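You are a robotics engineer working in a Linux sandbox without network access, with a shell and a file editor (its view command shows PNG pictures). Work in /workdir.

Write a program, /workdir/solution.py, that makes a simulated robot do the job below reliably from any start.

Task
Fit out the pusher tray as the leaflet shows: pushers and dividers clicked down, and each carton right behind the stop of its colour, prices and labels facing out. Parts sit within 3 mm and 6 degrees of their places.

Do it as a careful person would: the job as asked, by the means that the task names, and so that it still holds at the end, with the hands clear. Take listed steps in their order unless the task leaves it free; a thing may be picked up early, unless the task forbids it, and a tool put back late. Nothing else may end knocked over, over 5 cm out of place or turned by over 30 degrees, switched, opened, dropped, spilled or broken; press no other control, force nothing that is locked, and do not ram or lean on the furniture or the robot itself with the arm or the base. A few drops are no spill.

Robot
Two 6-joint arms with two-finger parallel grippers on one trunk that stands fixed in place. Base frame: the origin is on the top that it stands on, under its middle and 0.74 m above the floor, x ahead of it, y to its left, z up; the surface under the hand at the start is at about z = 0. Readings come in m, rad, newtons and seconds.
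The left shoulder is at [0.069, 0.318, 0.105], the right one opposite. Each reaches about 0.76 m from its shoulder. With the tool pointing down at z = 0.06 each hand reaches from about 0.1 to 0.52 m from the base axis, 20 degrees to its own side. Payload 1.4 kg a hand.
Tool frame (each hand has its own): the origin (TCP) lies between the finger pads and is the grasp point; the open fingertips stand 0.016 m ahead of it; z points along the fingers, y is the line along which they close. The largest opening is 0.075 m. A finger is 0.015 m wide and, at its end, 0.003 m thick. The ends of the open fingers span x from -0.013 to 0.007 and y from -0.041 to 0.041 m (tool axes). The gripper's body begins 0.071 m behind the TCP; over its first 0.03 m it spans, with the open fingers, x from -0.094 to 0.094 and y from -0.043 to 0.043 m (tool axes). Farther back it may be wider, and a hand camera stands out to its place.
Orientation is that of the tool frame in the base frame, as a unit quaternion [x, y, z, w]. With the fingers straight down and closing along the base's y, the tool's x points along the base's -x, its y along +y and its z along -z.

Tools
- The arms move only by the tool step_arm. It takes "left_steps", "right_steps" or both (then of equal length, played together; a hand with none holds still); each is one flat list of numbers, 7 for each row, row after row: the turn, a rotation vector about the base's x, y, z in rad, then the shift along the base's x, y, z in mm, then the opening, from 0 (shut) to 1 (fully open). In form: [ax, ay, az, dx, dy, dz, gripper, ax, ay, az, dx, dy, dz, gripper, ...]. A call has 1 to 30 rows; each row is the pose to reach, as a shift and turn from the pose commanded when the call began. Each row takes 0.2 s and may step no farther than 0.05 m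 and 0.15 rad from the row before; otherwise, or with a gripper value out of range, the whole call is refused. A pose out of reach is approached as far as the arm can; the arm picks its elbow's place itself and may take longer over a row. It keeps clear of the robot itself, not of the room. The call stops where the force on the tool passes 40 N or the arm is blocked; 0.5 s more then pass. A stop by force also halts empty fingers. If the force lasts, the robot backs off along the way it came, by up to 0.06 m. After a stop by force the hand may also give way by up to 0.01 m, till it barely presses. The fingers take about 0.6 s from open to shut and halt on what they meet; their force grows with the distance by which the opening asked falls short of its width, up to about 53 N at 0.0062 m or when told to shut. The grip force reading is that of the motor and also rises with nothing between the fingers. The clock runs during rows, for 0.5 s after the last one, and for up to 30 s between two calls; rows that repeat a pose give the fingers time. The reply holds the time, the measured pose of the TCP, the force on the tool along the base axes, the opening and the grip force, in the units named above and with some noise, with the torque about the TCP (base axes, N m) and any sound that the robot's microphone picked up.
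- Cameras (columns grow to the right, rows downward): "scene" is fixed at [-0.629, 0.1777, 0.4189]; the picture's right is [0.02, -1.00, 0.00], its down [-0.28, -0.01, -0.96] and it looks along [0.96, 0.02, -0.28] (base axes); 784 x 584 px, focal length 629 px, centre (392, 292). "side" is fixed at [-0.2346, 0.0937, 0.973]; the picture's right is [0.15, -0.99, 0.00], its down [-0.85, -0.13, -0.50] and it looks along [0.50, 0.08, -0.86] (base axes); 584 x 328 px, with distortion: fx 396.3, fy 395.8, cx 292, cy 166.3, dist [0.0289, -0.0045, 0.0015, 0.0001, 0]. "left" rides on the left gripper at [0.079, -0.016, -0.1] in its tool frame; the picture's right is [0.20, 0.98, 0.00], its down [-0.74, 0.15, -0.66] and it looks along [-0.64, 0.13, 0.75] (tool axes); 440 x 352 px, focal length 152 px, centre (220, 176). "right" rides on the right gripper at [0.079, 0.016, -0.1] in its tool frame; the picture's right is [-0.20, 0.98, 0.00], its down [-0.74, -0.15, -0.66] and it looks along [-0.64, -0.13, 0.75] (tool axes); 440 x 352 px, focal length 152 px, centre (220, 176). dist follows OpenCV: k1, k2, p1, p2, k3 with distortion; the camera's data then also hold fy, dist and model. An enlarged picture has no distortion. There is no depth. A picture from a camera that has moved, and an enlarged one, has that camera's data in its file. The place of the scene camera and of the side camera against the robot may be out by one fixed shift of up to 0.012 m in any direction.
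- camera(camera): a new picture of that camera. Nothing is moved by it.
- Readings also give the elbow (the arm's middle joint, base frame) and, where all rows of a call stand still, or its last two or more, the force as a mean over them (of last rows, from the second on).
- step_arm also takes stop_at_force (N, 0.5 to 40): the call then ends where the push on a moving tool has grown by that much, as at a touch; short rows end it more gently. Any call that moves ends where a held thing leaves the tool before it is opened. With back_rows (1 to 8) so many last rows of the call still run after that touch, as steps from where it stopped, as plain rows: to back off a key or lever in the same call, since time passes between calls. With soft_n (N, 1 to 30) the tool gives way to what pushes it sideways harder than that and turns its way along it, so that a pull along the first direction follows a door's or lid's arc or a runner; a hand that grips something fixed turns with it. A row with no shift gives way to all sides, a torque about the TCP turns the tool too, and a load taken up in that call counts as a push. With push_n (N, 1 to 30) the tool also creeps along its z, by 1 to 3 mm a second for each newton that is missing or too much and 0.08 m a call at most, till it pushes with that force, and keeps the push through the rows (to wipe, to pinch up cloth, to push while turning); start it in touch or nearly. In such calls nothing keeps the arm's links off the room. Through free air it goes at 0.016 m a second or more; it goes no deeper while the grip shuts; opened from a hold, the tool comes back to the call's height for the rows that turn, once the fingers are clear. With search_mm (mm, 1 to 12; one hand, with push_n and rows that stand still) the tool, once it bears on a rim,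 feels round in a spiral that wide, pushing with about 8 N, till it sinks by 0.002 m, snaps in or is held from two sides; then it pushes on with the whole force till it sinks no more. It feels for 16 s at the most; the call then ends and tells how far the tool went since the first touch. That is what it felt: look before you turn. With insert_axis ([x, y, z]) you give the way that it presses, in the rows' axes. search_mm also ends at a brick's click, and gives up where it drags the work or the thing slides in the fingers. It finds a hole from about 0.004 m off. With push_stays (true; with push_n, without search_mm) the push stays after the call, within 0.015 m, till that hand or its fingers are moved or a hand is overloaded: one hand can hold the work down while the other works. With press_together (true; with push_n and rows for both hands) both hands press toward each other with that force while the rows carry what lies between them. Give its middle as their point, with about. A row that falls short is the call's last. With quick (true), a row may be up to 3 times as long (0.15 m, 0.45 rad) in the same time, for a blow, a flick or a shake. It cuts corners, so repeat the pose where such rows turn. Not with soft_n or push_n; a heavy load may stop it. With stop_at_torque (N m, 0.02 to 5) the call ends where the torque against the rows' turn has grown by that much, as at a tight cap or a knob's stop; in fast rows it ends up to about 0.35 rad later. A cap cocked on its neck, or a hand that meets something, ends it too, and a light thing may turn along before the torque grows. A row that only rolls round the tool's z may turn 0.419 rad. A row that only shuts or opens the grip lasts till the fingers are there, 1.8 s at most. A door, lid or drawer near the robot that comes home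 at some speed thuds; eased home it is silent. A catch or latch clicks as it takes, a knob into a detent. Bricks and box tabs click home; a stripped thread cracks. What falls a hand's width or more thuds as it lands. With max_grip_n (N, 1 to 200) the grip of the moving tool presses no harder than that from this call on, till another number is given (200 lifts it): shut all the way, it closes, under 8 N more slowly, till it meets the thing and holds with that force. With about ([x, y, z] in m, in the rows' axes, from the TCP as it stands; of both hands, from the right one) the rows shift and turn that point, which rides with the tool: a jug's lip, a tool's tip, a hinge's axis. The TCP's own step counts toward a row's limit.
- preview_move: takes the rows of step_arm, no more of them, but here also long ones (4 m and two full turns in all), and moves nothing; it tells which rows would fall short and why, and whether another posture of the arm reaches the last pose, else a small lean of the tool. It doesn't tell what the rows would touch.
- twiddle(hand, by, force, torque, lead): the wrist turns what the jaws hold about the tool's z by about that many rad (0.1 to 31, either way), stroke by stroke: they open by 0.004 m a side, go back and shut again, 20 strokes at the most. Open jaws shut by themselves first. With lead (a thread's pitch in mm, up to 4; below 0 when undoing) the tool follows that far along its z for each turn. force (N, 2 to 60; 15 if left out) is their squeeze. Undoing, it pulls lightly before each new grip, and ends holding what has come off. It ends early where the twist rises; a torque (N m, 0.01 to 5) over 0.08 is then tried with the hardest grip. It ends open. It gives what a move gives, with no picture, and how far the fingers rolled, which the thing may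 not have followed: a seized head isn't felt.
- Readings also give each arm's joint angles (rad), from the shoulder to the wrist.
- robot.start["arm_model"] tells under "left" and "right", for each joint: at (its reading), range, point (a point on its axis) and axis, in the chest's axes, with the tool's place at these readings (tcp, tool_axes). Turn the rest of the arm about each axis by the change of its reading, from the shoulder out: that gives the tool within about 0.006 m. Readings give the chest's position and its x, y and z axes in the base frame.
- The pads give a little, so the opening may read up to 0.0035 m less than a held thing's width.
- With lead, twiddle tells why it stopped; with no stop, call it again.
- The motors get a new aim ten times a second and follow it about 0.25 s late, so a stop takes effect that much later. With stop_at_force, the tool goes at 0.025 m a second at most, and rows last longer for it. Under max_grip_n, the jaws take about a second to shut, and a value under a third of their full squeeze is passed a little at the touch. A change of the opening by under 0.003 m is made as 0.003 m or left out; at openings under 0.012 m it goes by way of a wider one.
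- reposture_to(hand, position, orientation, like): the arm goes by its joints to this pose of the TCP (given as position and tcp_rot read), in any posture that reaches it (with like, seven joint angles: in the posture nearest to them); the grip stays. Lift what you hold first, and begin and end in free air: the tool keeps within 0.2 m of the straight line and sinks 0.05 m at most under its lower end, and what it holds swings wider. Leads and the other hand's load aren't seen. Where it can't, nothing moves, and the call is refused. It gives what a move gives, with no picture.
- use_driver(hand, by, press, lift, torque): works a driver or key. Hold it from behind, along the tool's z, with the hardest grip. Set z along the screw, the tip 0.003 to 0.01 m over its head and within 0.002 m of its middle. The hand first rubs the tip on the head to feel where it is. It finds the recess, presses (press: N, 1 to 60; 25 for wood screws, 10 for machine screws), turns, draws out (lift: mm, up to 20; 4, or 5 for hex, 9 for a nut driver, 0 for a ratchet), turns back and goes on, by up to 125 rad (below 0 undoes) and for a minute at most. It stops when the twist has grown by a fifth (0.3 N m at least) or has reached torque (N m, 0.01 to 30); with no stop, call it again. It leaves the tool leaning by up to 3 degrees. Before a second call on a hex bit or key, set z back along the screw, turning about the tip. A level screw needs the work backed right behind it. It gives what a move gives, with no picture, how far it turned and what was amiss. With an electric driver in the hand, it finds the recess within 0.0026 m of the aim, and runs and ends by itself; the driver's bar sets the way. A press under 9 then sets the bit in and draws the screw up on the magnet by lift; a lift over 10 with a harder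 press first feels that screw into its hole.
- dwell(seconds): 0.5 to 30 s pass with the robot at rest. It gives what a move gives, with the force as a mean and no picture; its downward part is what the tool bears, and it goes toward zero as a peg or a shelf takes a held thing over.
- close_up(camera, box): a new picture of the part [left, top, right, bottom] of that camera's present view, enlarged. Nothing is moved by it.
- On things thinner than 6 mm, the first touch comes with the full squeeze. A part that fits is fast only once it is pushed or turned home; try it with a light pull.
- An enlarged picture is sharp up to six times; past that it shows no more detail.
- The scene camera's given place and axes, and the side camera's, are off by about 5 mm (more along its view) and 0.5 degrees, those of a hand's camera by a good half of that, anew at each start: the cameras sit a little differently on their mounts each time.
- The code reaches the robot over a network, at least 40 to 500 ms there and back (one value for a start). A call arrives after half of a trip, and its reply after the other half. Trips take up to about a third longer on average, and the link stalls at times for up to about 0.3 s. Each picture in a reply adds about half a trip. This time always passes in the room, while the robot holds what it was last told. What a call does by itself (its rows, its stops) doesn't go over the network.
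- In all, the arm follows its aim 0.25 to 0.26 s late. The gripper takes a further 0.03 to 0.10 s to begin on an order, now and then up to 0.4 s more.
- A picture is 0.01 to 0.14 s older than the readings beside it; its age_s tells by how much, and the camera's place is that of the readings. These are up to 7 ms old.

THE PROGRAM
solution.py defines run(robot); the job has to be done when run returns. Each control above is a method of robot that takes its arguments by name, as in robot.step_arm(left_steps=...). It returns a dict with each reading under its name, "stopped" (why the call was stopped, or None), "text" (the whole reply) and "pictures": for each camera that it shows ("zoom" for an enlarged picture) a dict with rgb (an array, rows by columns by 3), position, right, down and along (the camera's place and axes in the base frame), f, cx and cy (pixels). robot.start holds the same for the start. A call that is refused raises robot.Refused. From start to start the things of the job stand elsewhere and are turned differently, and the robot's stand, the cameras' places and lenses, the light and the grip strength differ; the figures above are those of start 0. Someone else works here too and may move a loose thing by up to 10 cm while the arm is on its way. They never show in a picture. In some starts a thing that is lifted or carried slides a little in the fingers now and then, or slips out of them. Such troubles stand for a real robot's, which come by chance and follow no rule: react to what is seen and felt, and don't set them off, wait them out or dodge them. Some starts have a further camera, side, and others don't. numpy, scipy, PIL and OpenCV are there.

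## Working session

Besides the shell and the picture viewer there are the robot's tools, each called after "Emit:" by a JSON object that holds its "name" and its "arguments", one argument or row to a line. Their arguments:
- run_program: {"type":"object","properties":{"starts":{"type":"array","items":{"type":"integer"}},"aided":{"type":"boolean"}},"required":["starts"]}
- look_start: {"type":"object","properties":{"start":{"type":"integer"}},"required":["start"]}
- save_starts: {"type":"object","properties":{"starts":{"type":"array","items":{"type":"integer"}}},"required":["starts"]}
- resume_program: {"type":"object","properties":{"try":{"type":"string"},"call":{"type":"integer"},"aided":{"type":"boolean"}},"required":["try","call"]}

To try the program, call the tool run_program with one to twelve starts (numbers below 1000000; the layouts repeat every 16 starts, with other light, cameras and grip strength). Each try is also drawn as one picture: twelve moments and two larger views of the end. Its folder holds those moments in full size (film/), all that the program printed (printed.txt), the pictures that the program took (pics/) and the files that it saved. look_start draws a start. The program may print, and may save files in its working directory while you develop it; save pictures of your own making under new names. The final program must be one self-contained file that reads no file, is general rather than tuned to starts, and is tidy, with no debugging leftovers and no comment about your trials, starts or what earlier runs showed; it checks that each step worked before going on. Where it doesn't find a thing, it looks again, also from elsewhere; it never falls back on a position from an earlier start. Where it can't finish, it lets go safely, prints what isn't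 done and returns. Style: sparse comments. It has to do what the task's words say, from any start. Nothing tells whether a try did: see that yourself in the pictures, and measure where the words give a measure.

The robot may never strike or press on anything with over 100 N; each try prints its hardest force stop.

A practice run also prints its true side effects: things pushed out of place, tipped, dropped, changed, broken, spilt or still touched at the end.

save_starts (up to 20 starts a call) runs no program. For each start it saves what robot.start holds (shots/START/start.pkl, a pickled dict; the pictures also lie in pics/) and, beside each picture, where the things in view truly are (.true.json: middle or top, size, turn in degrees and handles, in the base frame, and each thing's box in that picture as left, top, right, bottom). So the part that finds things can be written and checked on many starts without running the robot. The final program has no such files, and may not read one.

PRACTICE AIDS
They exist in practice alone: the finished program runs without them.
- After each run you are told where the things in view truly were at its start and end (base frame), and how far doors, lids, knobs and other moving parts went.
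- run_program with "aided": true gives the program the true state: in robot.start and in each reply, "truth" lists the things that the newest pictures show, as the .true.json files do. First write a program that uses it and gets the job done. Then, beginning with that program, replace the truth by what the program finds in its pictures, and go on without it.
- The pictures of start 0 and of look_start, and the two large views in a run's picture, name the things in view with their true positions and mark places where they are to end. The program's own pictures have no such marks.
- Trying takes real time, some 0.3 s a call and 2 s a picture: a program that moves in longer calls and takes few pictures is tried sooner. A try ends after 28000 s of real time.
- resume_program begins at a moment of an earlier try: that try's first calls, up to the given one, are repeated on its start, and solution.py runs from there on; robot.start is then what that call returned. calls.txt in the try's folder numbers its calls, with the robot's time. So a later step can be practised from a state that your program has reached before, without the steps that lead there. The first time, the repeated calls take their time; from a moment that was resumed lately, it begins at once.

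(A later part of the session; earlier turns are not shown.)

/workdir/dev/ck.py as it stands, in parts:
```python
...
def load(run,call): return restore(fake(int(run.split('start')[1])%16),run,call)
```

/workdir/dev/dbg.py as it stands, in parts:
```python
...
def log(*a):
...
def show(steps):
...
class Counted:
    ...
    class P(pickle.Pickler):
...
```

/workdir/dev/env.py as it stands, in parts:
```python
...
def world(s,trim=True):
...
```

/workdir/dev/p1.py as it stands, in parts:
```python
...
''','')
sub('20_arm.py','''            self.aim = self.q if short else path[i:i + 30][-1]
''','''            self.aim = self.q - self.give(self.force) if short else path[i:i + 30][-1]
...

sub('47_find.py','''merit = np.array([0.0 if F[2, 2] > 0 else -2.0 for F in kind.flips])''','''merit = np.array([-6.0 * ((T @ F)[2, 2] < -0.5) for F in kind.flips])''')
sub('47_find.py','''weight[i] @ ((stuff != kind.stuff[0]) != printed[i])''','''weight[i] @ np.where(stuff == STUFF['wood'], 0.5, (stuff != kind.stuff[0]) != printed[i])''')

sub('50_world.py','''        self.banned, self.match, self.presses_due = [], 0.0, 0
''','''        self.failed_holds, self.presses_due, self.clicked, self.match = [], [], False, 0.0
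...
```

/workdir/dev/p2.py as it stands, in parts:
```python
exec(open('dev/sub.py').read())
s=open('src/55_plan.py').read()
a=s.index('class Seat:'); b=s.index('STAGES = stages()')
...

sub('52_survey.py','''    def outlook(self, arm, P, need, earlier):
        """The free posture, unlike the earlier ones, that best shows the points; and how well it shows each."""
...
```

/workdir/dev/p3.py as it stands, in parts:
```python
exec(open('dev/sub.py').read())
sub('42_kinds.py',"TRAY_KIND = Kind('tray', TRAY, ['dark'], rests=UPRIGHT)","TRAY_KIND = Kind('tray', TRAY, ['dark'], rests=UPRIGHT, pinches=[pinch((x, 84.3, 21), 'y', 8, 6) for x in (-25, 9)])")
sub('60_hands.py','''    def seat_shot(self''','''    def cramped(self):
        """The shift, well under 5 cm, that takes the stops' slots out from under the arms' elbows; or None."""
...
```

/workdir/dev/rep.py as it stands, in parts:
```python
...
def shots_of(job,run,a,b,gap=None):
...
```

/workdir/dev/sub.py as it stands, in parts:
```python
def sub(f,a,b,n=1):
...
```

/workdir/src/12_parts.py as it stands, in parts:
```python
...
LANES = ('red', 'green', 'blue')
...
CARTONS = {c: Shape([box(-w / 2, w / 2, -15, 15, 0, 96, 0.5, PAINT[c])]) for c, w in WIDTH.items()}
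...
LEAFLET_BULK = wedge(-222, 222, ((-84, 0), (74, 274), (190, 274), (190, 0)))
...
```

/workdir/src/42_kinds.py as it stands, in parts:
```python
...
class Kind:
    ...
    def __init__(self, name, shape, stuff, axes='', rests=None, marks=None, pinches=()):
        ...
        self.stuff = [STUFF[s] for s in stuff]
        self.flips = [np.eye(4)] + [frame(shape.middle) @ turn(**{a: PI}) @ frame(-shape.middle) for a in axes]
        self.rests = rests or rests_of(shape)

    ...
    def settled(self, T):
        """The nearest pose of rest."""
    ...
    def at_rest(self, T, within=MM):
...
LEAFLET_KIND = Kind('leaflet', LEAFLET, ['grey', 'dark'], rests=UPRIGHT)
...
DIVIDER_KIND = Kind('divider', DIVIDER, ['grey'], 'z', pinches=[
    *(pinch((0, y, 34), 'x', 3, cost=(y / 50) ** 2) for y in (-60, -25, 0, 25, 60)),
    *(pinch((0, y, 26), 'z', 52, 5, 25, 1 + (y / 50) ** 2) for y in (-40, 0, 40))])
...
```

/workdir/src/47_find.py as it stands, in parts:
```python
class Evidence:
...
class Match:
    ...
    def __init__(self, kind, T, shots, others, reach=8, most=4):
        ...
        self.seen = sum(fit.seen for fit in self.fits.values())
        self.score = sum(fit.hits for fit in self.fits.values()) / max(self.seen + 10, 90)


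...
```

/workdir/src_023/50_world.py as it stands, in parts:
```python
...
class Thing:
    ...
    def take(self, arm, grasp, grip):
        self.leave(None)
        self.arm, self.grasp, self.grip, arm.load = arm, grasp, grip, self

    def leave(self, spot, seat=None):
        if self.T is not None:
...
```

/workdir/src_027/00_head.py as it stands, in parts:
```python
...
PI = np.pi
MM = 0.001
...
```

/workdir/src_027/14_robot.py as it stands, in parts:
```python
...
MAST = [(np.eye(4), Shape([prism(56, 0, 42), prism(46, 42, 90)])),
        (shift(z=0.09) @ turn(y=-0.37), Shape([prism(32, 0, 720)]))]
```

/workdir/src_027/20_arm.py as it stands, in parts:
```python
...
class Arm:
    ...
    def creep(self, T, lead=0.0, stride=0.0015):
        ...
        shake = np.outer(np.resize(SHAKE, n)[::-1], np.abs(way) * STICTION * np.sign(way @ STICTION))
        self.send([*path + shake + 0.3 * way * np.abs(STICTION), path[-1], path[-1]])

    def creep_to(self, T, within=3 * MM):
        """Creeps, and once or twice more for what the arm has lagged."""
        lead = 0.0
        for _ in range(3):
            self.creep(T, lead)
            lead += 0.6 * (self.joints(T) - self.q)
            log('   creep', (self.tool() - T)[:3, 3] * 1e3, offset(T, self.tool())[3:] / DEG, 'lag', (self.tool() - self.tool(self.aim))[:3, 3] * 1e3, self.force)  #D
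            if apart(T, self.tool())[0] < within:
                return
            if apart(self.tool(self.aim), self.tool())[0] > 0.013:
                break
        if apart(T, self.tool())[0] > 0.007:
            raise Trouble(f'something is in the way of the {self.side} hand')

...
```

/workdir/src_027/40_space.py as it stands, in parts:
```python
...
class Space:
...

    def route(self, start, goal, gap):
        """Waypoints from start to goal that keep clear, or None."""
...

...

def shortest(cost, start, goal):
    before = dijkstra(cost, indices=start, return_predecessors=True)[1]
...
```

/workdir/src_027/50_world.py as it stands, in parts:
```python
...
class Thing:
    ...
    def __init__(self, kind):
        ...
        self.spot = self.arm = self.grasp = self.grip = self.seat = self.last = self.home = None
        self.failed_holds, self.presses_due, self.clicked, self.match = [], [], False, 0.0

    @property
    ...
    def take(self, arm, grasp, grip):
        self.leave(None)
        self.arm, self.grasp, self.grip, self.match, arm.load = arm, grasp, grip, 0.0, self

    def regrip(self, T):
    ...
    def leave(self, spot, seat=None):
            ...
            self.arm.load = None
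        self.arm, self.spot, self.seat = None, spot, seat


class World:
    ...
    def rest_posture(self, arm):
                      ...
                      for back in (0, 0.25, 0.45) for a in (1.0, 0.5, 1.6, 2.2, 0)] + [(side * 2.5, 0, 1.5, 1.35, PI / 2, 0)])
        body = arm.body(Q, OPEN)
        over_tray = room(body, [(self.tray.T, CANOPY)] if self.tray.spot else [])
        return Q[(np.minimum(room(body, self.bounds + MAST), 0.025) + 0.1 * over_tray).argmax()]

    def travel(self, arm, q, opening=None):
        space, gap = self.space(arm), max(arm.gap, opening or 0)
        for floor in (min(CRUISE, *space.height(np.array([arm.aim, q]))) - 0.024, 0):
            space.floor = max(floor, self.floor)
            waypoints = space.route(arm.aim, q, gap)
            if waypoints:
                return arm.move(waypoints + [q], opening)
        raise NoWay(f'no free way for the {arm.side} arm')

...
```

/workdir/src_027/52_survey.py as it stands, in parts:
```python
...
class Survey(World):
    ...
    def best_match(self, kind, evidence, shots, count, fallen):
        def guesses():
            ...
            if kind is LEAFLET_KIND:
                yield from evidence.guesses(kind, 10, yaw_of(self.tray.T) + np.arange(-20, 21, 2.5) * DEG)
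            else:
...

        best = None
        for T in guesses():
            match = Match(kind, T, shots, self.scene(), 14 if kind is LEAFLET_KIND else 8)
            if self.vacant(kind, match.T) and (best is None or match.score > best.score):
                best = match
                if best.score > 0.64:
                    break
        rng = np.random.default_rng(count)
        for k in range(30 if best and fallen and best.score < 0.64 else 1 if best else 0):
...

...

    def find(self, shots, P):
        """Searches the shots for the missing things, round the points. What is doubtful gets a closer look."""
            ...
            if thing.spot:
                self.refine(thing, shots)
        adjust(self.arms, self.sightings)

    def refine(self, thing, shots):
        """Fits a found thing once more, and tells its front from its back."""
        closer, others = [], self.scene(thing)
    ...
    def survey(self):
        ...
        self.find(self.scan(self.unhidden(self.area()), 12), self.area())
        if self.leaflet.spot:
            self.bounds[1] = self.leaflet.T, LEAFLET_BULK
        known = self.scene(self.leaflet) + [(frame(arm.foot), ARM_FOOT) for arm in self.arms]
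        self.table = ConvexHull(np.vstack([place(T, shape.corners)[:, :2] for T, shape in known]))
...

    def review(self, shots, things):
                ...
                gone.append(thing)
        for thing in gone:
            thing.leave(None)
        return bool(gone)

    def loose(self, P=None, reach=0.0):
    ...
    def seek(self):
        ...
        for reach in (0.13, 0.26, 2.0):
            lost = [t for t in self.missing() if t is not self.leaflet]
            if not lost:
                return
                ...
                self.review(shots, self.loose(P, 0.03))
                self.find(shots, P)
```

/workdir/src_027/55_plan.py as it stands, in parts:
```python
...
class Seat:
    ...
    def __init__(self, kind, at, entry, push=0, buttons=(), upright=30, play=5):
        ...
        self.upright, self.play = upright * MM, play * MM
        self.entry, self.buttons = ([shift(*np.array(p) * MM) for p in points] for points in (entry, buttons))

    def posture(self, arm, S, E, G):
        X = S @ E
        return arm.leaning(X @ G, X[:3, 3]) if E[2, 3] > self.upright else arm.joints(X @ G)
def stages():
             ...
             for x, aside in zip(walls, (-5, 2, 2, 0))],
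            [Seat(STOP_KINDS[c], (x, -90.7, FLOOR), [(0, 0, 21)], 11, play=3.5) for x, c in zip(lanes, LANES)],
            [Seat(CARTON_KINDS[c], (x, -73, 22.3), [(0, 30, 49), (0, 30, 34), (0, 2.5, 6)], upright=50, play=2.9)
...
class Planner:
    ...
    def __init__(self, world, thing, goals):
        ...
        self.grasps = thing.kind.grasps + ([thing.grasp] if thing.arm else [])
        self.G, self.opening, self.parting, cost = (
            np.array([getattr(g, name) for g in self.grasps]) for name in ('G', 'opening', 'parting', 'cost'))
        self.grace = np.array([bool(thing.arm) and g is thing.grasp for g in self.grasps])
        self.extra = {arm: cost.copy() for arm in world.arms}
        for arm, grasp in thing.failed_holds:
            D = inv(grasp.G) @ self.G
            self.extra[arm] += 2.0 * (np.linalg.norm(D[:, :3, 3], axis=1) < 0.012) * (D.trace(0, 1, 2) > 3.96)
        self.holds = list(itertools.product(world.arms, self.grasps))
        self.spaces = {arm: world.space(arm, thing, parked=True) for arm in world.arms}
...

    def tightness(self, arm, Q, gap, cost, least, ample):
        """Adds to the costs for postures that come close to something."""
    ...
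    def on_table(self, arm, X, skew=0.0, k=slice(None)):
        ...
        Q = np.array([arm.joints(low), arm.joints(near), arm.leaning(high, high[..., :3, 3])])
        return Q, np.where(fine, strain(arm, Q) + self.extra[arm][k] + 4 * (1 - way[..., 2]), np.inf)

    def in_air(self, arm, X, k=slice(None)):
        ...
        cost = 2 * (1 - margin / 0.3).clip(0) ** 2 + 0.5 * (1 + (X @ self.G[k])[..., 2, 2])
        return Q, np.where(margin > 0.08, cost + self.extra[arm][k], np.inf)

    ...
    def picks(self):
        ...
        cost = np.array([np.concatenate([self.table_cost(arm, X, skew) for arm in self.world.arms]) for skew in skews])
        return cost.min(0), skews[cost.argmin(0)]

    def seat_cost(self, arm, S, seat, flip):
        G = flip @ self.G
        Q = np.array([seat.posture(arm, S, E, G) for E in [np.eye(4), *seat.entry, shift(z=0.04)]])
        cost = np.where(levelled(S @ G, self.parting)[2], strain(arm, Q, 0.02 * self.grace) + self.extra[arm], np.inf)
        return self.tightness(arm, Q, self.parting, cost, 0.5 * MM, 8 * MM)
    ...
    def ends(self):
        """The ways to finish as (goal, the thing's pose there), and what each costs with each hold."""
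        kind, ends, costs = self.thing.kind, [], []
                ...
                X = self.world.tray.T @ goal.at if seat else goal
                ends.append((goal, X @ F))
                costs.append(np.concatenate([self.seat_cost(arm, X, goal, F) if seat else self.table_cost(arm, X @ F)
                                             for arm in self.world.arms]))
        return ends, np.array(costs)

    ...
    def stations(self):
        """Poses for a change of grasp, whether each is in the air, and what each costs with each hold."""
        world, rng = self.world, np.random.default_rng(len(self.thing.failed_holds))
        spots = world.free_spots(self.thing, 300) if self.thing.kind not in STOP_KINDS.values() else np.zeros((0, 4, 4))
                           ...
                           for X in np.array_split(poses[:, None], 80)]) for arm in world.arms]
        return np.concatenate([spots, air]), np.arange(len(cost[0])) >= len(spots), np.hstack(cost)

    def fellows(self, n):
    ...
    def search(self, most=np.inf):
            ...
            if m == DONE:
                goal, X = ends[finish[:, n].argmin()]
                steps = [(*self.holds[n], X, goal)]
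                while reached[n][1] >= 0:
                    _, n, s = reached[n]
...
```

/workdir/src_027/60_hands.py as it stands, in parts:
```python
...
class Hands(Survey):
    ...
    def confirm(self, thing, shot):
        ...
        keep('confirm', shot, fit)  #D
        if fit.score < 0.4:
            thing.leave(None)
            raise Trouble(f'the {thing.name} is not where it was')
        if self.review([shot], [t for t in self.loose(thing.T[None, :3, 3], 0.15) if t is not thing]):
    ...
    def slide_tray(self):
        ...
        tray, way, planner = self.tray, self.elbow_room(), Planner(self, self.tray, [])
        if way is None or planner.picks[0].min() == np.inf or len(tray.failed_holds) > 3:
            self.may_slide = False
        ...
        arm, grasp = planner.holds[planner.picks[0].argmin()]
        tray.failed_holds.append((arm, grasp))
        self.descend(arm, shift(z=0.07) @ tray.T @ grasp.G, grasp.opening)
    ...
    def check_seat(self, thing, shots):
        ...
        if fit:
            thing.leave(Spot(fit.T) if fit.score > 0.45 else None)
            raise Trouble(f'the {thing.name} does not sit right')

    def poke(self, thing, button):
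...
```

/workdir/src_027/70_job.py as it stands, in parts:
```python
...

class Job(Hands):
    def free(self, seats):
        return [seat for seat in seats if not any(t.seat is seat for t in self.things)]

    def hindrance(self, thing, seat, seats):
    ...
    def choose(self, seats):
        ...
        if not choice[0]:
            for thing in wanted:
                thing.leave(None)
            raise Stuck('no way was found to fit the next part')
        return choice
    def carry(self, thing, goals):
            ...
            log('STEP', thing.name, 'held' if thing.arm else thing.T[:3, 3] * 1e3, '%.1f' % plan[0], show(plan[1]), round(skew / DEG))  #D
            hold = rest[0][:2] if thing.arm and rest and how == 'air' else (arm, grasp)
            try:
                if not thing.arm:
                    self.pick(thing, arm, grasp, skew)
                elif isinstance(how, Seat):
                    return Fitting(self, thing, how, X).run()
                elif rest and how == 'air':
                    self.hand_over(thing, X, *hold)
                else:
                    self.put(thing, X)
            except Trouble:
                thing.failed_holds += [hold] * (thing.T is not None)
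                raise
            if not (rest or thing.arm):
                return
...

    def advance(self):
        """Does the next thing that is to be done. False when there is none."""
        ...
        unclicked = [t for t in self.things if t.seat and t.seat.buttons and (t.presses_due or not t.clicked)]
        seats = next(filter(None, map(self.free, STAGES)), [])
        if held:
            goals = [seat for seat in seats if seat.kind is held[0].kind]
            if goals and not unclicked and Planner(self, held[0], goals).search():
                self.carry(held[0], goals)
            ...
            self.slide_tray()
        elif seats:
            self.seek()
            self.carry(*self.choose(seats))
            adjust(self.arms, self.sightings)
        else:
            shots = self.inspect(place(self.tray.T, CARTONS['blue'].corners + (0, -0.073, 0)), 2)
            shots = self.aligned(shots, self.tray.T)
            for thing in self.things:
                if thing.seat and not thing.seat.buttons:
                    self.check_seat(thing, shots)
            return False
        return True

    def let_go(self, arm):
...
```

```bash
cd /workdir; cat dev/sub.py; python3 - <<'E'
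exec(open('dev/sub.py').read())
# creep
sub('20_arm.py',"""        self.send([*path + shake + 0.3 * way * np.abs(STICTION), path[-1], path[-1]])
""","""        self.send([*path + shake + way * np.abs(STICTION) * (0.3, 0.3, 0.05, 0.3, 0.3, 0.3), path[-1], path[-1]])
""")
sub('20_arm.py','''        """Creeps, and once or twice more for what the arm has lagged."""
        lead = 0.0
        for _ in range(3):
            self.creep(T, lead)
            lead += 0.6 * (self.joints(T) - self.q)
            log('   creep', (self.tool() - T)[:3, 3] * 1e3, offset(T, self.tool())[3:] / DEG, 'lag', (self.tool() - self.tool(self.aim))[:3, 3] * 1e3, self.force)  #D
            if apart(T, self.tool())[0] < within:
                return
            if apart(self.tool(self.aim), self.tool())[0] > 0.013:
                break
        if apart(T, self.tool())[0] > 0.007:
''','''        """Creeps, and makes up for what the arm has lagged."""
        self.creep(T)
        for _ in range(2):
            log('   creep', (self.tool() - T)[:3, 3] * 1e3, offset(T, self.tool())[3:] / DEG, self.force)  #D
            if not within < apart(T, self.tool())[0] < 0.015:
                break
            if np.linalg.norm(self.force) < 9:
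                self.settle(T, tries=1)
            else:
                self.creep(T, 0.6 * (self.aim - self.q))
        if apart(T, self.tool())[0] > 0.007:
''')
# things
sub('50_world.py',"""        self.failed_holds, self.presses_due, self.clicked, self.match = [], [], False, 0.0
""","""        self.failures, self.presses_due, self.clicked, self.given_up = [], [], False, False
        self.match, self.doubts = 0.0, 0
""")
sub('50_world.py',"""        self.arm, self.grasp, self.grip, self.match, arm.load = arm, grasp, grip, 0.0, self
""","""        self.arm, self.grasp, self.grip, arm.load = arm, grasp, grip, self
        self.match, self.doubts = 0.0, 0
""")
sub('50_world.py',"""        self.arm, self.spot, self.seat = None, spot, seat
""","""        self.arm, self.spot, self.seat, self.given_up = None, spot, seat, False
""")
sub('50_world.py',"""        body = arm.body(Q, OPEN)
        over_tray""","""        body = arm.body(Q, OPEN) + ([(arm.tool(Q) @ arm.load.grip, arm.load.shape)] if arm.load else [])
        over_tray""")
sub('60_hands.py',"""        if fit.score < 0.4:
            thing.leave(None)
""","""        if fit.score < (0.31 if thing.kind in STOP_KINDS.values() else 0.4) - 0.05 * min(thing.doubts, 2):
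            thing.doubts += 1
            thing.leave(None)
""")
# seats
sub('55_plan.py',"""[(0, 0, 21)], 11, play=3.5) for x, c in zip(lanes, LANES)],""","""[(0, -10, 34), (0, 0, 21)], 11, play=3.5)
             for x, c in zip(lanes, LANES)],""")
sub('55_plan.py',"""        self.entry, self.buttons = ([shift(*np.array(p) * MM) for p in points] for points in (entry, buttons))
""","""        self.entry, self.buttons = ([shift(*np.array(p) * MM) for p in points] for points in (entry, buttons))
        passed = [blend(*self.entry[-2:], t) for t in (0.33, 0.67)] if len(entry) > 2 else []
        self.path = [np.eye(4), *self.entry, *passed, shift(z=0.04)]
""")
sub('55_plan.py',"for E in [np.eye(4), *seat.entry, shift(z=0.04)]])","for E in seat.path])")
# failures per kind of step
sub('55_plan.py',"""        self.G, self.opening, self.parting, cost = (""","""        self.G, self.opening, self.parting, self.cost = (""")
sub('55_plan.py',"""        self.extra = {arm: cost.copy() for arm in world.arms}
        for arm, grasp in thing.failed_holds:
            D = inv(grasp.G) @ self.G
            self.extra[arm] += 2.0 * (np.linalg.norm(D[:, :3, 3], axis=1) < 0.012) * (D.trace(0, 1, 2) > 3.96)
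""","")
sub('55_plan.py','''    def tightness(self,''','''    def penalty(self, step):
        """What earlier failures of a step add to the cost of each hold."""
        total = np.zeros((2, len(self.grasps)))
        for arm, grasp, failed in self.thing.failures:
            D = inv(grasp.G) @ self.G
            alike = (np.linalg.norm(D[:, :3, 3], axis=1) < 0.012) & (D.trace(0, 1, 2) > 3.96)
            total[self.world.arms.index(arm)] += 2.5 * alike * (failed == step)
        return total.ravel()

    def tightness(self,''')
sub('55_plan.py',"strain(arm, Q) + self.extra[arm][k] + 4","strain(arm, Q) + self.cost[k] + 4")
sub('55_plan.py',"cost + self.extra[arm][k], np.inf)","cost + self.cost[k], np.inf)")
sub('55_plan.py',"        return cost.min(0), skews[cost.argmin(0)]","        return cost.min(0) + self.penalty('pick'), skews[cost.argmin(0)]")
sub('55_plan.py',"0.02 * self.grace) + self.extra[arm], np.inf)","0.02 * self.grace) + self.cost, np.inf)")
sub('55_plan.py',"""                                             for arm in self.world.arms]))
        return ends""","""                                             for arm in self.world.arms]) + self.penalty(goal if seat else 'table'))
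        return ends""")
sub('55_plan.py',"len(self.thing.failed_holds))","len(self.thing.failures))")
sub('55_plan.py',"""        return np.concatenate([spots, air]), np.arange(len(cost[0])) >= len(spots), np.hstack(cost)
""","""        aloft = np.arange(len(cost[0])) >= len(spots)
        penalty = np.where(aloft[:, None], self.penalty('air'), self.penalty('table'))
        return np.concatenate([spots, air]), aloft, np.hstack(cost) + penalty
""")
sub('60_hands.py',"len(tray.failed_holds) > 3","len(tray.failures) > 3")
sub('60_hands.py',"tray.failed_holds.append((arm, grasp))","tray.failures.append((arm, grasp, 'pick'))")
sub('70_job.py',"""            hold = rest[0][:2] if thing.arm and rest and how == 'air' else (arm, grasp)
            try:
                if not thing.arm:
                    self.pick(thing, arm, grasp, skew)
                elif isinstance(how, Seat):
                    return Fitting(self, thing, how, X).run()
                elif rest and how == 'air':
                    self.hand_over(thing, X, *hold)
                else:
                    self.put(thing, X)
            except Trouble:
                thing.failed_holds += [hold] * (thing.T is not None)
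                raise
""","""            step = how if thing.arm else 'pick'
            hold = rest[0][:2] if step == 'air' else (arm, grasp)
            try:
                if step == 'pick':
                    self.pick(thing, arm, grasp, skew)
                elif step == 'air':
                    self.hand_over(thing, X, *hold)
                elif step == 'table':
                    self.put(thing, X)
                else:
                    return Fitting(self, thing, step, X).run()
            except Trouble:
                thing.failures += [(*hold, step)] * (thing.T is not None)
                if thing.arm and isinstance(step, Seat):
                    self.forget(self.missing())
                raise
""")
sub('55_plan.py',"""                ends.append((goal, X @ F))
""","""                ends.append((X @ F, goal if seat else 'table'))
""")
sub('55_plan.py',"""                goal, X = ends[finish[:, n].argmin()]
                steps = [(*self.holds[n], X, goal)]
""","""                steps = [(*self.holds[n], *ends[finish[:, n].argmin()])]
""")
sub('55_plan.py',"""The ways to finish as (goal, the thing's pose there), and""","""The ways to finish as (the thing's pose, how), and""")
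sub('55_plan.py',"""self.penalty(goal if seat else 'table'))""","""self.penalty(ends[-1][1]))""")
sub('70_job.py',"""            for thing in wanted:
                thing.leave(None)
""","""            self.forget(wanted + self.missing())
""")
sub('52_survey.py',"""        for thing in gone:
            thing.leave(None)
        return bool(gone)
""","""        self.forget(gone)
        return bool(gone)
""")
sub('52_survey.py',"""    def find(self, shots, P):""",'''    def lost(self):
        """The missing things that are yet to be searched for."""
        return [t for t in self.missing() if t is not self.leaflet and not t.given_up]

    def forget(self, things):
        for thing in things:
            thing.leave(None)

    def find(self, shots, P):''')
sub('52_survey.py',"""            lost = [t for t in self.missing() if t is not self.leaflet]
""","""            lost = self.lost()
""")
sub('52_survey.py',"""                self.find(shots, P)
""","""                self.find(shots, P)
        for thing in self.missing():
            thing.given_up = True
""")
sub('52_survey.py',"""        if self.leaflet.spot:
            self.bounds[1] = self.leaflet.T, LEAFLET_BULK
        known""","""        known""")
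sub('52_survey.py',"""                self.refine(thing, shots)
        adjust(self.arms, self.sightings)
""","""                self.refine(thing, shots)
        adjust(self.arms, self.sightings)
        if self.leaflet.spot:
            self.bounds[1] = self.leaflet.T, LEAFLET_BULK
""")
sub('52_survey.py',"np.arange(-20, 21, 2.5) * DEG)","np.arange(-14, 15, 2) * DEG)")
# stage checks
sub('70_job.py',"""        seats = next(filter(None, map(self.free, STAGES)), [])
""","""        stage, seats = next(((k, free) for k, free in enumerate(map(self.free, STAGES)) if free), (len(STAGES), []))
""")
sub('70_job.py',"if goals and not unclicked and Planner","if goals and not unclicked and not self.lost() and Planner")
sub('70_job.py',"""        elif seats:
            self.seek()
            self.carry(*self.choose(seats))
            adjust(self.arms, self.sightings)
        else:
            shots = self.inspect(place(self.tray.T, CARTONS['blue'].corners + (0, -0.073, 0)), 2)
            shots = self.aligned(shots, self.tray.T)
            for thing in self.things:
                if thing.seat and not thing.seat.buttons:
                    self.check_seat(thing, shots)
            return False
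        return True
""","""        else:
            if stage > self.stage:
                self.check_front()
            self.stage = stage
            if not seats:
                return False
            self.seek()
            self.carry(*self.choose(seats))
            adjust(self.arms, self.sightings)
        return True
""")
sub('70_job.py',"""class Job(Hands):
""","""class Job(Hands):
    stage = 0

""")
sub('70_job.py','''    def advance(self):''','''    def check_front(self):
        """Looks over the stops and the cartons that are in the tray."""
        things = [t for t in self.things if t.seat and not t.seat.buttons]
        if things:
            shots = self.aligned(self.inspect(np.vstack([place(t.T, t.shape.corners) for t in things]), 2), self.tray.T)
            for thing in things:
                self.check_seat(thing, shots)

    def advance(self):''')
sub('60_hands.py',"""        if fit:
            thing.leave(Spot(fit.T) if fit.score > 0.45 else None)
""","""        if fit:
            behind = dict(zip(*STAGES[2:])).get(thing.seat)
            for carton in [t for t in self.things if t.seat and t.seat is behind]:
                carton.leave(Spot(carton.T))
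            thing.leave(Spot(fit.T) if fit.score > 0.45 else None)
""")
E
grep -n "failed_holds\|extra\[" src/*.py; grep -v '^ *$' runs/027_start58/log.txt | tail -20 | cut -c1-220; python3 dev/t60.py 027_start58 360
```

```text
def sub(f,a,b,n=1):
    f='/workdir/src/'+f if not f.startswith('/') else f
    s=open(f).read(); assert s.count(a)>=1,(f,a); open(f,'w').write(s.replace(a,b) if n==0 else s.replace(a,b,n))
 792 c363 TROUBLE no free way for the right arm
 792 c363 CK
 797 c364 STEP pusher held 6.6 r[-1,68,29 w25 t29] 0
 799 c364 TROUBLE no free way for the right arm
 799 c364 CK
 804 c365 STEP pusher held 8.6 r[-1,68,29 w25 t29] 0
 805 c365 TROUBLE no free way for the right arm
 805 c365 CK
 810 c366 STEP pusher held 10.6 r[-1,68,29 w25 t29] 0
 811 c366 TROUBLE no free way for the right arm
 811 c366 CK
 816 c367 STEP pusher held 12.6 r[-1,68,29 w25 t29] 0
 817 c367 TROUBLE no free way for the right arm
 817 c367 CK
 822 c368 STEP pusher held 14.6 r[-1,68,29 w25 t29] 0
 823 c368 TROUBLE no free way for the right arm
 823 c368 CK
 828 c369 STEP pusher held 16.6 r[-1,68,29 w25 t29] 0
 830 c369 TROUBLE no free way for the right arm
 830 c369 END 330 MB 92 s cpu
tray (array([244.3, 117.4,   0. ]), -136, array([0., 0., 1.])) None False
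leaflet (array([495.5, -27.4,   0. ]), -131, array([0., 0., 1.])) None False
stop holder (array([395.8, 378.1,   0. ]), 55, array([0., 0., 1.])) None False
red carton (array([-113.9,   -9.2,   -0. ]), -121, array([0., 0., 1.])) None False
green carton (array([ 29.5, 137.1,   0. ]), -62, array([0., 0., 1.])) None False
blue carton (array([  12. , -122.7,    0. ]), -140, array([0., 0., 1.])) None False
red stop (array([350.8, 313.6,  12. ]), 55, array([0., 0., 1.])) None False
green stop (array([438.1, 441.8,  12. ]), -125, array([0., 0., 1.])) None False
blue stop (array([395.2, 377.8,  12. ]), -124, array([0., 0., 1.])) None False
pusher (array([137.1, -20.7,   0. ]), 50, array([0., 0., 1.])) None False
pusher (array([290.8, 161.9,  12.3]), -136, array([0., 0., 1.])) None True
pusher (array([-169.7, -110.5,  102.1]), -109, array([ 0., -0.,  1.])) right False
divider (array([543.6, 306. ,   0. ]), 30, array([0., 0., 1.])) None False
divider (array([358.7, 195.8,   0. ]), 45, array([0., 0., 1.])) None False
divider (array([472.7, 233.4,   0. ]), -135, array([0., 0., 1.])) None False
divider (array([445.8, 212.8,   0. ]), 46, array([0., 0., 1.])) None False
left q [143.2   0.9  87.   79.   90.8  -0.7] aim [143.2   0.   85.9  77.3  90.    0. ] tool [-164.   475.4  191.8] rest [143.2   0.   85.9  77.3  90.    0. ]
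 clear [23. 23.] height [184.1] ladder 1
right q [129.1 -24.9 123.1  55.5  74.3 -24.7] aim [129.3 -25.1 121.9  56.8  74.6 -24.4] tool [-104.6 -132.4  130.3] rest [-91.7 -35.5 111.7  81.4  90.    0. ]
 clear [13.6 23. ] height [107.1] ladder 3
  piece 7 [(18.6, array([ 0.,  0., 90.]))]
```

```bash
cd /workdir; python3 - <<'E'
exec(open('dev/sub.py').read())
s=open('src/40_space.py').read()
a=s.index('    def route(self')
s=s[:a]+'''

class Route:
    """A search for a free way between two postures. Near them it may be as tight as they are themselves."""

    WEIGHTS = np.array([1.5, 1, 1, 0.8, 0.7, 0.4])

    def __init__(self, space, start, goal, gap):
        self.space, self.gap, self.ends = space, gap, np.array([start, goal])
        self.least = space.clearance(self.ends, gap)
        self.rng = np.random.default_rng(1)

    def line(self, a, b):
        return np.linspace(a, b, int(np.abs(a - b) @ self.WEIGHTS / 0.06) + 4)

    def clear(self, Q, margin):
        ease = self.least[:, None] - 2 * MM + 0.03 * np.abs(Q - self.ends[:, None]).sum(2)
        return self.space.clearance(Q, self.gap) >= np.minimum(margin, ease.min(0))

    def passable(self, a, b, margin):
        Q = self.line(a, b)
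        return all(self.clear(Q[k::4], margin).all() for k in (2, 0, 1, 3))

    def direct(self):
        """Waypoints that stay near the straight way, or None."""
        nodes, passes = self.ends, {}
        for margin, count in ((0.022, 0), (0.022, 40), (0.018, 80), (0.012, 120), (np.clip(self.least.min() - MM, 0.004, 0.008), 0)):
            t = self.rng.uniform(-0.4, 1.4, (4 * count, 1)).clip(0, 1)
            Q = nodes[0] + t * (nodes[1] - nodes[0]) + self.rng.normal(size=(len(t), 6)) * self.rng.uniform(0.03, 0.5, t.shape)
            Q[:, 1] -= self.rng.uniform(0, 0.6, len(Q))
            Q = Q[slack(Q) > 0.05][:count]
            if len(Q):
                nodes = np.vstack([nodes, Q[self.space.clearance(Q, self.gap) > margin]])
            cost = cdist(nodes * self.WEIGHTS, nodes * self.WEIGHTS) + 0.2
            for _ in range(60):
                path = shortest(cost, 0, 1)
                if not path:
                    break
                for i, j in zip(path, path[1:]):
                    if (i, j, margin) not in passes:
                        passes[i, j, margin] = passes[j, i, margin] = self.passable(nodes[i], nodes[j], margin)
                    if not passes[i, j, margin]:
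                        cost[i, j] = cost[j, i] = 0
                        break
                else:
                    return list(nodes[path[1:]])
        return None

    def grow(self, tree, target, margin):
        """Extends the nearest of a tree's paths toward a posture, as far as the way is free."""
        path = min(tree, key=lambda path: np.abs(path[-1] - target) @ self.WEIGHTS)
        Q = self.line(path[-1], target)
        n = next((k for k in range(1, len(Q), 6) if not self.clear(Q[k:k + 6], margin).all()), len(Q))
        if n > 1:
            tree.append(path + [Q[n - 1]])
        return tree[-1] if n > 1 else path

    def roundabout(self, margin=0.014):
        """Waypoints found by growing a tree from each end until they meet, or None."""
        trees, targets = [[[q]] for q in self.ends], self.rng.uniform(LOW, HIGH, (2500, 6))
        for k, target in enumerate(targets[slack(targets) > 0.05]):
            one = self.grow(trees[k % 2], target, margin)
            two = self.grow(trees[1 - k % 2], one[-1], margin)
            if np.allclose(one[-1], two[-1]):
                path = (one + two[-2::-1])[::-1 if k % 2 else 1]
                for i in range(len(path)):
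                    ahead = [j for j in range(i + 2, len(path)) if self.passable(path[i], path[j], margin)]
                    del path[i + 1:max(ahead, default=0)]
                return path[1:]
        return None


'''+s[s.index('def shortest'):]
open('src/40_space.py','w').write(s.replace("axis=0)\n\n\n\nclass Route","axis=0)\n\n\nclass Route"))
sub('50_world.py',"""        for floor in (min(CRUISE, *space.height(np.array([arm.aim, q]))) - 0.024, 0):
            space.floor = max(floor, self.floor)
            waypoints = space.route(arm.aim, q, gap)
            if waypoints:
                return arm.move(waypoints + [q], opening)
""","""        high = min(CRUISE, *space.height(np.array([arm.aim, q]))) - 0.024
        for floor, search in ((high, Route.direct), (0, Route.direct), (high, Route.roundabout))[:2 + bool(arm.load or urgent)]:
            space.floor = max(floor, self.floor)
            waypoints = search(Route(space, arm.aim, q, gap))
            if waypoints:
                return arm.move(waypoints + [q], opening)
""".replace("[:2 + bool(arm.load or urgent)]",""))
E
cat > dev/t70.py <<'E'
exec(open('/workdir/dev/rep.py').read())
import time
job=load(sys.argv[1],int(sys.argv[2]))
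for t in job.things: t.failures=[]; t.given_up=False; t.doubts=0
t=[t for t in job.things if t.arm][0]; arm=t.arm
seats=next(filter(None, map(job.free, STAGES)), [])
c,steps,_=Planner(job,t,[s for s in seats if s.kind is t.kind]).search(); print(c,show(steps))
_,g,X,how=steps[0]
T=shift(z=.04)@X@inv(t.grip)
q=job.ladder(arm,T,arm.gap)[-1]
def mv(w,o=None): print(np.array(w)/DEG, job.space(arm).clearance(np.array(w),arm.gap)*1e3, job.space(arm).height(np.array(w))*1e3)
arm.move=mv; t0=time.time(); print(arm.aim/DEG)
try: job.travel(arm,q)
except Trouble as e: print(e)
print(time.time()-t0)
E
python3 dev/t70.py 027_start58 360; python3 dev/t70.py 027_start53 2251
```

```text
0.645085674687271 r[-1,68,29 w25 t29]
[129.3 -25.1 121.9  56.8  74.6 -24.4]
[[134.4 -44.6 124.4   4.1  83.  -28. ]
 [115.4  -1.9  49.7 -84.5  54.4  66.3]
 [ 58.3 -60.1  68.2 -13.9 117.7 -10.4]
 [ 53.3  21.6  68.7  84.2  60.7 -75.8]
 [ 53.3  21.6  68.7  84.2  60.7 -75.8]] [23. 23. 23. 23. 23.] [261.6 598.4 532.6 132.3 132.3]
3.305316925048828
3.4479769023920195 l[-0,-5,17 w28 t32]
[-49.3  19.  102.4  37.   66.6 -43.5]
[[-52.5  24.3  99.3  38.9  72.  -47.6]
 [-34.9 -28.7 122.2  57.8  75.1 -23.5]
 [-34.9 -28.7 122.2  57.8  75.1 -23.5]] [-20.3  23.   23. ] [-14.6 131.7 131.7]
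1.6739847660064697
```

```bash
cd /workdir; python3 - <<'E'
exec(open('dev/sub.py').read())
sub('40_space.py',"""        for k, target in enumerate(targets[slack(targets) > 0.05]):
""","""        for k, target in enumerate(targets[(slack(targets) > 0.05) & (forward(targets)[3][:, 2, 3] < 0.4)]):
""")
sub('40_space.py',"(2500, 6))","(4000, 6))")
sub('12_parts.py',"prism(32, 0, 720)","prism(32, 0, 950)")
sub('42_kinds.py',"""        self.flips = [np.eye(4)] + [frame(shape.middle) @ turn(**{a: PI}) @ frame(-shape.middle) for a in axes]
""","""        half_turns = {a: frame(shape.middle) @ turn(**{a: PI}) @ frame(-shape.middle) for a in 'xyz'}
        self.flips = [np.eye(4)] + [half_turns[a] for a in axes]
        self.lookalikes = [half_turns[a] for a in 'xyz' if a not in axes]
""")
sub('52_survey.py',"""        best = None
        for T in guesses():
            match = Match(kind, T, shots, self.scene(), 14 if kind is LEAFLET_KIND else 8)
            if self.vacant(kind, match.T) and (best is None or match.score > best.score):
                best = match
                if best.score > 0.64:
                    break
        rng""","""        def consider(T):
            match = Match(kind, T, shots, self.scene(), 14 if kind is LEAFLET_KIND else 8)
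            if self.vacant(kind, match.T):
                matches.append(match)
                matches.sort(key=lambda match: -match.score)
            return match.score > 0.64 and match in matches

        matches = []
        any(map(consider, guesses()))
        for match, F in itertools.product(matches[:4 * fallen], kind.lookalikes):
            consider(kind.settled(match.T @ F) if kind.at_rest(match.T) else match.T @ F)
        best = matches and matches[0]
        rng""")
E
python3 dev/t70.py 027_start58 360; cat > dev/t71.py <<'E'
exec(open('/workdir/dev/rep.py').read())
import time
def fix(job):
    for t in job.things: t.failures=[]; t.given_up=False; t.doubts=0
r='027_start51'; job=load(r,172); fix(job)
L=[json.loads(l) for l in open(f'runs/{r}/truth.jsonl')]; print([t for c,ts in L if 195<c<202 for t in ts if 'track' in t['name'] or 'pusher t' in t['name']][:4])
t=[t for t in job.things if t.arm][0]; t.leave(None); kind=t.kind; print(job.tray.T[:3,3],t.last[:3,3])
shots=shots_of(job,r,173,201,OPEN); P=job.area(); P=P[cdist(P[:,:2],[place(t.last,t.shape.middle)[:2]]).min(1)<.13]
ev=Evidence(shots,job.scene()+job.bounds[:1],P)
for n in (12,22,32):
    t0=time.time(); m=job.best_match(kind,ev,shots,n,True); print(place(m.T,kind.shape.middle)*1e3,m.T[2,:3],round(yaw_of(m.T)/DEG),'%.2f'%m.score,time.time()-t0)
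E
python3 dev/t71.py; grep -n "TROUBLE\|DROP\|find" runs/027_start54/log.txt | cut -c1-200 | tail -40
```

```text
0.645085674687271 r[-1,68,29 w25 t29]
[129.3 -25.1 121.9  56.8  74.6 -24.4]
[[129.2 -38.  128.1  62.4  79.7   6.2]
 [113.4 -46.5 148.  -65.5  46.7   0.8]
 [-18.2 -76.5  46.4 -49.7  61.2 -88.4]
 [ 53.3  21.6  68.7  84.2  60.7 -75.8]
 [ 53.3  21.6  68.7  84.2  60.7 -75.8]] [21.4 22.1 23.  23.  23. ] [100.  273.8 312.8 132.3 132.3]
3.274954080581665
[{'name': 'pusher track', 'centre': [0.516, 0.018, 0.017], 'yaw': 120.0, 'tilt': 0}, {'name': 'pusher track', 'centre': [0.362, 0.074, 0.039], 'yaw': -131.0, 'tilt': 0}, {'name': 'pusher track', 'centre': [0.293, -0.263, 0.017], 'yaw': -115.0, 'tilt': 0}]
[0.4 0.1 0. ] [0.4 0.1 0.1]
[361.8  73.6  56.9] [0. 0. 1.] 49 0.45 7.285406112670898
[362.   73.8  56.9] [0. 0. 1.] 49 0.45 8.37533974647522
[361.8  73.6  56.9] [0. 0. 1.] 49 0.45 9.005210638046265
16: 212 c148 find 0 leaflet ('0.78', 319, array([641.4, -38.2,   0. ]), array([0., 0., 1.]))
17: 219 c148 find 0 stop holder ('0.58', 871, array([488.9, 426.2,   0. ]), array([0., 0., 1.]))
18: 221 c148 find 0 red carton ('0.69', 234, array([105.5,  51.4,   0. ]), array([0., 0., 1.]))
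19: 226 c148 find 0 green carton ('0.52', 227, array([218.8, 220.6,   0. ]), array([0., 0., 1.]))
20: 228 c148 find 0 blue carton ('0.72', 247, array([146.6, 119.4,   0. ]), array([0., 0., 1.]))
21: 233 c148 find 0 red stop ('0.63', 122, array([455.6, 355.1,  12. ]), array([0., 0., 1.]))
22: 237 c148 find 0 green stop ('0.31', 146, array([523.6, 496. ,  12. ]), array([0., 0., 1.]))
23: 238 c148 find 0 blue stop ('0.71', 128, array([489.5, 425.6,  12. ]), array([0., 0., 1.]))
24: 247 c148 find 0 pusher ('0.75', 444, array([275. ,  18.9,   0. ]), array([0., 0., 1.]))
25: 254 c148 find 0 pusher ('0.69', 451, array([184.8, -55.4,   0. ]), array([0., 0., 1.]))
26: 261 c148 find 0 pusher ('0.68', 417, array([511.1,  27.8,   0. ]), array([0., 0., 1.]))
27: 264 c148 find 0 divider ('0.65', 370, array([698. , 361.8,   0. ]), array([0., 0., 1.]))
28: 266 c148 find 0 divider ('0.78', 386, array([557.4, 207.5,   0. ]), array([0., 0., 1.]))
29: 271 c148 find 0 divider ('0.72', 354, array([624.3, 248.6,   0. ]), array([0., 0., 1.]))
30: 277 c148 find 0 divider ('0.52', 304, array([634.8, 289.7,   0. ]), array([0., 0., 1.]))
31: 313 c155 find 1 green carton ('0.45', 175, array([221.2, 221.7,   0. ]), array([0., 0., 1.]))
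32: 321 c161 find 1 green stop ('0.53', 160, array([522.2, 498.7,  12. ]), array([0., 0., 1.]))
33: 322 c161 find 1 divider ('0.68', 304, array([637.2, 289.5,   0. ]), array([0., 0., 1.]))
34: 339 c167 find 2 green carton ('0.52', 172, array([218.5, 223.2,   0. ]), array([0., 0., 1.]))
169: 797 c343 DROP divider [563.7 205.8 138.2]
170: 799 c344 TROUBLE dropped on purpose
175: 815 c357 find 0 divider ('0.62', 304, array([616.7, 239. ,   2.6]), array([ 1. , -0. ,  0.2]))
187: 840 c369 DROP divider [636.9 253.6 129.2]
188: 841 c370 TROUBLE dropped on purpose
193: 863 c383 find 0 divider ('0.30', 337, array([631.3, 257.4,  11.3]), array([-0.2,  0.1,  1. ]))
194: 863 c383 find 0 divider False
195: 889 c390 find 1 divider ('0.38', 340, array([644.2, 257.5,   4.5]), array([-0.3, -0. ,  1. ]))
196: 889 c390 find 1 divider False
197: 897 c390 find 2 divider ('0.59', 624, array([642.3, 253.7,   1.3]), array([0.9, 0. , 0.4]))
198: 906 c390 find 2 divider ('0.59', 317, array([671.3, 333.7,   4. ]), array([ 1., -0., -0.]))
221: 994 c418 TROUBLE the right hand did not get hold of the divider
232:1052 c436 TROUBLE the right hand did not get hold of the divider
240:1109 c449 TROUBLE something is in the way of the right hand
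250:1177 c466 TROUBLE the right hand did not get hold of the divider
261:1242 c483 TROUBLE the right hand did not get hold of the divider
272:1300 c500 TROUBLE the right hand did not get hold of the divider
281:1354 c515 TROUBLE the right hand did not get hold of the divider
291:1407 c531 TROUBLE the right hand did not get hold of the dividerTraceback (most recent call last):
  File "<stdin>", line 6, in <module>
  File "<string>", line 3, in sub
AssertionError: ('/workdir/src/12_parts.py', 'prism(32, 0, 720)')
```

```bash
cd /workdir; grep -ln "prism(32, 0, 720)" src/*; python3 - <<'E'
exec(open('dev/sub.py').read())
sub('14_robot.py',"prism(32, 0, 720)","prism(32, 0, 950)")
sub('42_kinds.py',"""        self.flips = [np.eye(4)] + [frame(shape.middle) @ turn(**{a: PI}) @ frame(-shape.middle) for a in axes]
""","""        half_turns = {a: frame(shape.middle) @ turn(**{a: PI}) @ frame(-shape.middle) for a in 'xyz'}
        self.flips = [np.eye(4)] + [half_turns[a] for a in axes]
        self.lookalikes = [half_turns[a] for a in 'xyz' if a not in axes]
""")
sub('52_survey.py',"""        best = None
        for T in guesses():
            match = Match(kind, T, shots, self.scene(), 14 if kind is LEAFLET_KIND else 8)
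            if self.vacant(kind, match.T) and (best is None or match.score > best.score):
                best = match
                if best.score > 0.64:
                    break
        rng""","""        def consider(T):
            match = Match(kind, T, shots, self.scene(), 14 if kind is LEAFLET_KIND else 8)
            if self.vacant(kind, match.T):
                matches.append(match)
                matches.sort(key=lambda match: -match.score)
            return match.score > 0.64 and match in matches

        matches = []
        any(map(consider, guesses()))
        for match, F in itertools.product(matches[:4 * fallen], kind.lookalikes):
            consider(kind.settled(match.T @ F) if kind.at_rest(match.T) else match.T @ F)
        best = matches and matches[0]
        rng""")
E
python3 dev/t71.py; cat > dev/t72.py <<'E'
exec(open('/workdir/dev/rep.py').read())
import time
def fix(job):
    for t in job.things: t.failures=[]; t.given_up=False; t.doubts=0
r='027_start54'; job=load(r,370); fix(job)
L=[json.loads(l) for l in open(f'runs/{r}/truth.jsonl')]; print([t for c,ts in L if 380<c<392 for t in ts if 'divid' in t['name']][-4:])
for t in job.things:
    if t.kind is DIVIDER_KIND: print(t.T is not None and (place(t.T,t.shape.middle)*1e3,t.T[2,:3],t.arm))
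t=[t for t in job.things if t.arm][0]; t.leave(None); kind=t.kind
shots=shots_of(job,r,371,390,OPEN); P=job.area(); P=P[cdist(P[:,:2],[place(t.last,t.shape.middle)[:2]]).min(1)<.13]
job.inspect=lambda *a,**k:[]
job.review(shots, job.loose(P, 0.03)); job.find(shots,P)
for t in job.things:
    if t.kind is DIVIDER_KIND: print(t.T is not None and (place(t.T,t.shape.middle)*1e3,t.T[2,:3],round(yaw_of(t.T)/DEG)))
E
python3 dev/t72.py
```

```text
src/14_robot.py
[{'name': 'pusher track', 'centre': [0.516, 0.018, 0.017], 'yaw': 120.0, 'tilt': 0}, {'name': 'pusher track', 'centre': [0.362, 0.074, 0.039], 'yaw': -131.0, 'tilt': 0}, {'name': 'pusher track', 'centre': [0.293, -0.263, 0.017], 'yaw': -115.0, 'tilt': 0}]
[0.4 0.1 0. ] [0.4 0.1 0.1]
[362.7  74.3  57. ] [ 0. -0.  1.] -131 0.75 5.0800251960754395
[362.6  74.4  57.1] [ 0. -0.  1.] -131 0.75 5.993334054946899
[362.7  74.3  57. ] [ 0. -0.  1.] -131 0.75 6.9136388301849365
[{'name': 'shelf divider', 'centre': [0.595, 0.226, 0.005], 'yaw': 36.0, 'tilt': 97}, {'name': 'shelf divider', 'centre': [0.655, 0.272, 0.014], 'yaw': -131.0, 'tilt': 73}, {'name': 'shelf divider', 'centre': [0.651, 0.315, 0.007], 'yaw': -131.0, 'tilt': 89}, {'name': 'shelf divider', 'centre': [0.693, 0.359, 0.026], 'yaw': -110.0, 'tilt': 0}]
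(array([696. , 357.6,  26. ]), array([0., 0., 1.]), None)
(array([596.6, 224.4,   8.4]), array([ 1. , -0. ,  0.2]), None)
(array([630.6, 250.5, 158.5]), array([ 0.3, -0.1,  0.9]), <__main__.Arm object at 0x7f7f6233d550>)
(array([632.9, 289.4,  26. ]), array([0., 0., 1.]), None)
   review divider 0.72 227 3.0
   review divider 0.68 269 6.4
   review divider 0.06 329 6.8
find 0 divider ('0.60', 632, array([642.4, 253.7,   1.5]), array([0.9, 0. , 0.4]))
find 0 divider ('0.59', 313, array([671.3, 333.9,   3.6]), array([ 1., -0., -0.]))
refine divider [-2.6  1.6 -0.5  0.4  0.2 -0.5] 9
refine divider [-0.3 -0.4 -0.4 -0.1  0.   0.1] 9
(array([695.5, 358.1,  26. ]), array([0., 0., 1.]), 70)
(array([596.2, 224.8,   8.4]), array([ 1. , -0. ,  0.2]), 36)
(array([657.8, 271.2,   8.1]), array([0.9, 0. , 0.4]), -133)
(array([653. , 314.9,   2.6]), array([ 1., -0., -0.]), 48)
```

```bash
cd /workdir; python3 - <<'E'
exec(open('dev/sub.py').read())
sub('52_survey.py',"""            consider(kind.settled(match.T @ F) if kind.at_rest(match.T) else match.T @ F)
""","""            consider(kind.settled(match.T @ F))
            if not kind.at_rest(match.T):
                consider(match.T @ F)
""")
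sub('47_find.py',"""max(self.seen + 10, 90)
""","""max(self.seen + 10, 90) - 0.04 * (self.T is T)
""")
E
sed -i "s/load(r,370)/load(r,int(sys.argv[1]))/; s/shots_of(job,r,371,390,OPEN)/shots_of(job,r,int(sys.argv[1])+1,int(sys.argv[2]),OPEN)/" dev/t72.py; python3 dev/t72.py 344 357;  python3 dev/t72.py 370 390
```

```text
[{'name': 'shelf divider', 'centre': [0.595, 0.226, 0.005], 'yaw': 36.0, 'tilt': 97}, {'name': 'shelf divider', 'centre': [0.655, 0.272, 0.014], 'yaw': -131.0, 'tilt': 73}, {'name': 'shelf divider', 'centre': [0.651, 0.315, 0.007], 'yaw': -131.0, 'tilt': 89}, {'name': 'shelf divider', 'centre': [0.693, 0.359, 0.026], 'yaw': -110.0, 'tilt': 0}]
(array([696. , 357.6,  26. ]), array([0., 0., 1.]), None)
(array([559.2, 206.4, 163.3]), array([-0.1,  0.1,  1. ]), <__main__.Arm object at 0x7fd1e7345400>)
(array([622.2, 248.4,  26. ]), array([0., 0., 1.]), None)
(array([632.8, 289.4,  26. ]), array([0., 0., 1.]), None)
   review stop holder 0.46 221 3.3
   review divider 0.55 194 4.6
   review divider 0.63 136 3.0
find 0 divider ('0.58', 304, array([616.7, 239. ,   2.6]), array([ 1. , -0. ,  0.2]))
refine divider [ 0.2  0.2  0.5  0.  -0.3 -0. ] 9
(array([696. , 357.6,  26. ]), array([0., 0., 1.]), 70)
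(array([596.6, 224.4,   8.4]), array([ 1. , -0. ,  0.2]), 36)
(array([622.3, 248.4,  26. ]), array([0., 0., 1.]), 44)
(array([632.9, 289.4,  26. ]), array([0., 0., 1.]), 46)
[{'name': 'shelf divider', 'centre': [0.595, 0.226, 0.005], 'yaw': 36.0, 'tilt': 97}, {'name': 'shelf divider', 'centre': [0.655, 0.272, 0.014], 'yaw': -131.0, 'tilt': 73}, {'name': 'shelf divider', 'centre': [0.651, 0.315, 0.007], 'yaw': -131.0, 'tilt': 89}, {'name': 'shelf divider', 'centre': [0.693, 0.359, 0.026], 'yaw': -110.0, 'tilt': 0}]
(array([696. , 357.6,  26. ]), array([0., 0., 1.]), None)
(array([596.6, 224.4,   8.4]), array([ 1. , -0. ,  0.2]), None)
(array([630.6, 250.5, 158.5]), array([ 0.3, -0.1,  0.9]), <__main__.Arm object at 0x7fac2f42d400>)
(array([632.9, 289.4,  26. ]), array([0., 0., 1.]), None)
   review divider 0.72 227 3.0
   review divider 0.64 269 6.4
   review divider 0.06 329 6.8
find 0 divider ('0.56', 632, array([642.4, 253.7,   1.5]), array([0.9, 0. , 0.4]))
find 0 divider ('0.59', 313, array([671.1, 333.5,   7.7]), array([ 1. ,  0. , -0.1]))
refine divider [-2.6  1.6 -0.4  0.3  0.3 -0.6] 9
refine divider [ 0.  -0.5  0.1 -0.2 -0.   0. ] 9
(array([695.7, 358.2,  26. ]), array([0., 0., 1.]), 70)
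(array([596.3, 224.9,   8.4]), array([ 1. , -0. ,  0.2]), 36)
(array([658.1, 271.3,   8.1]), array([0.9, 0. , 0.4]), -133)
(array([652.3, 314.3,   4.6]), array([ 1. ,  0. , -0.1]), 49)
```

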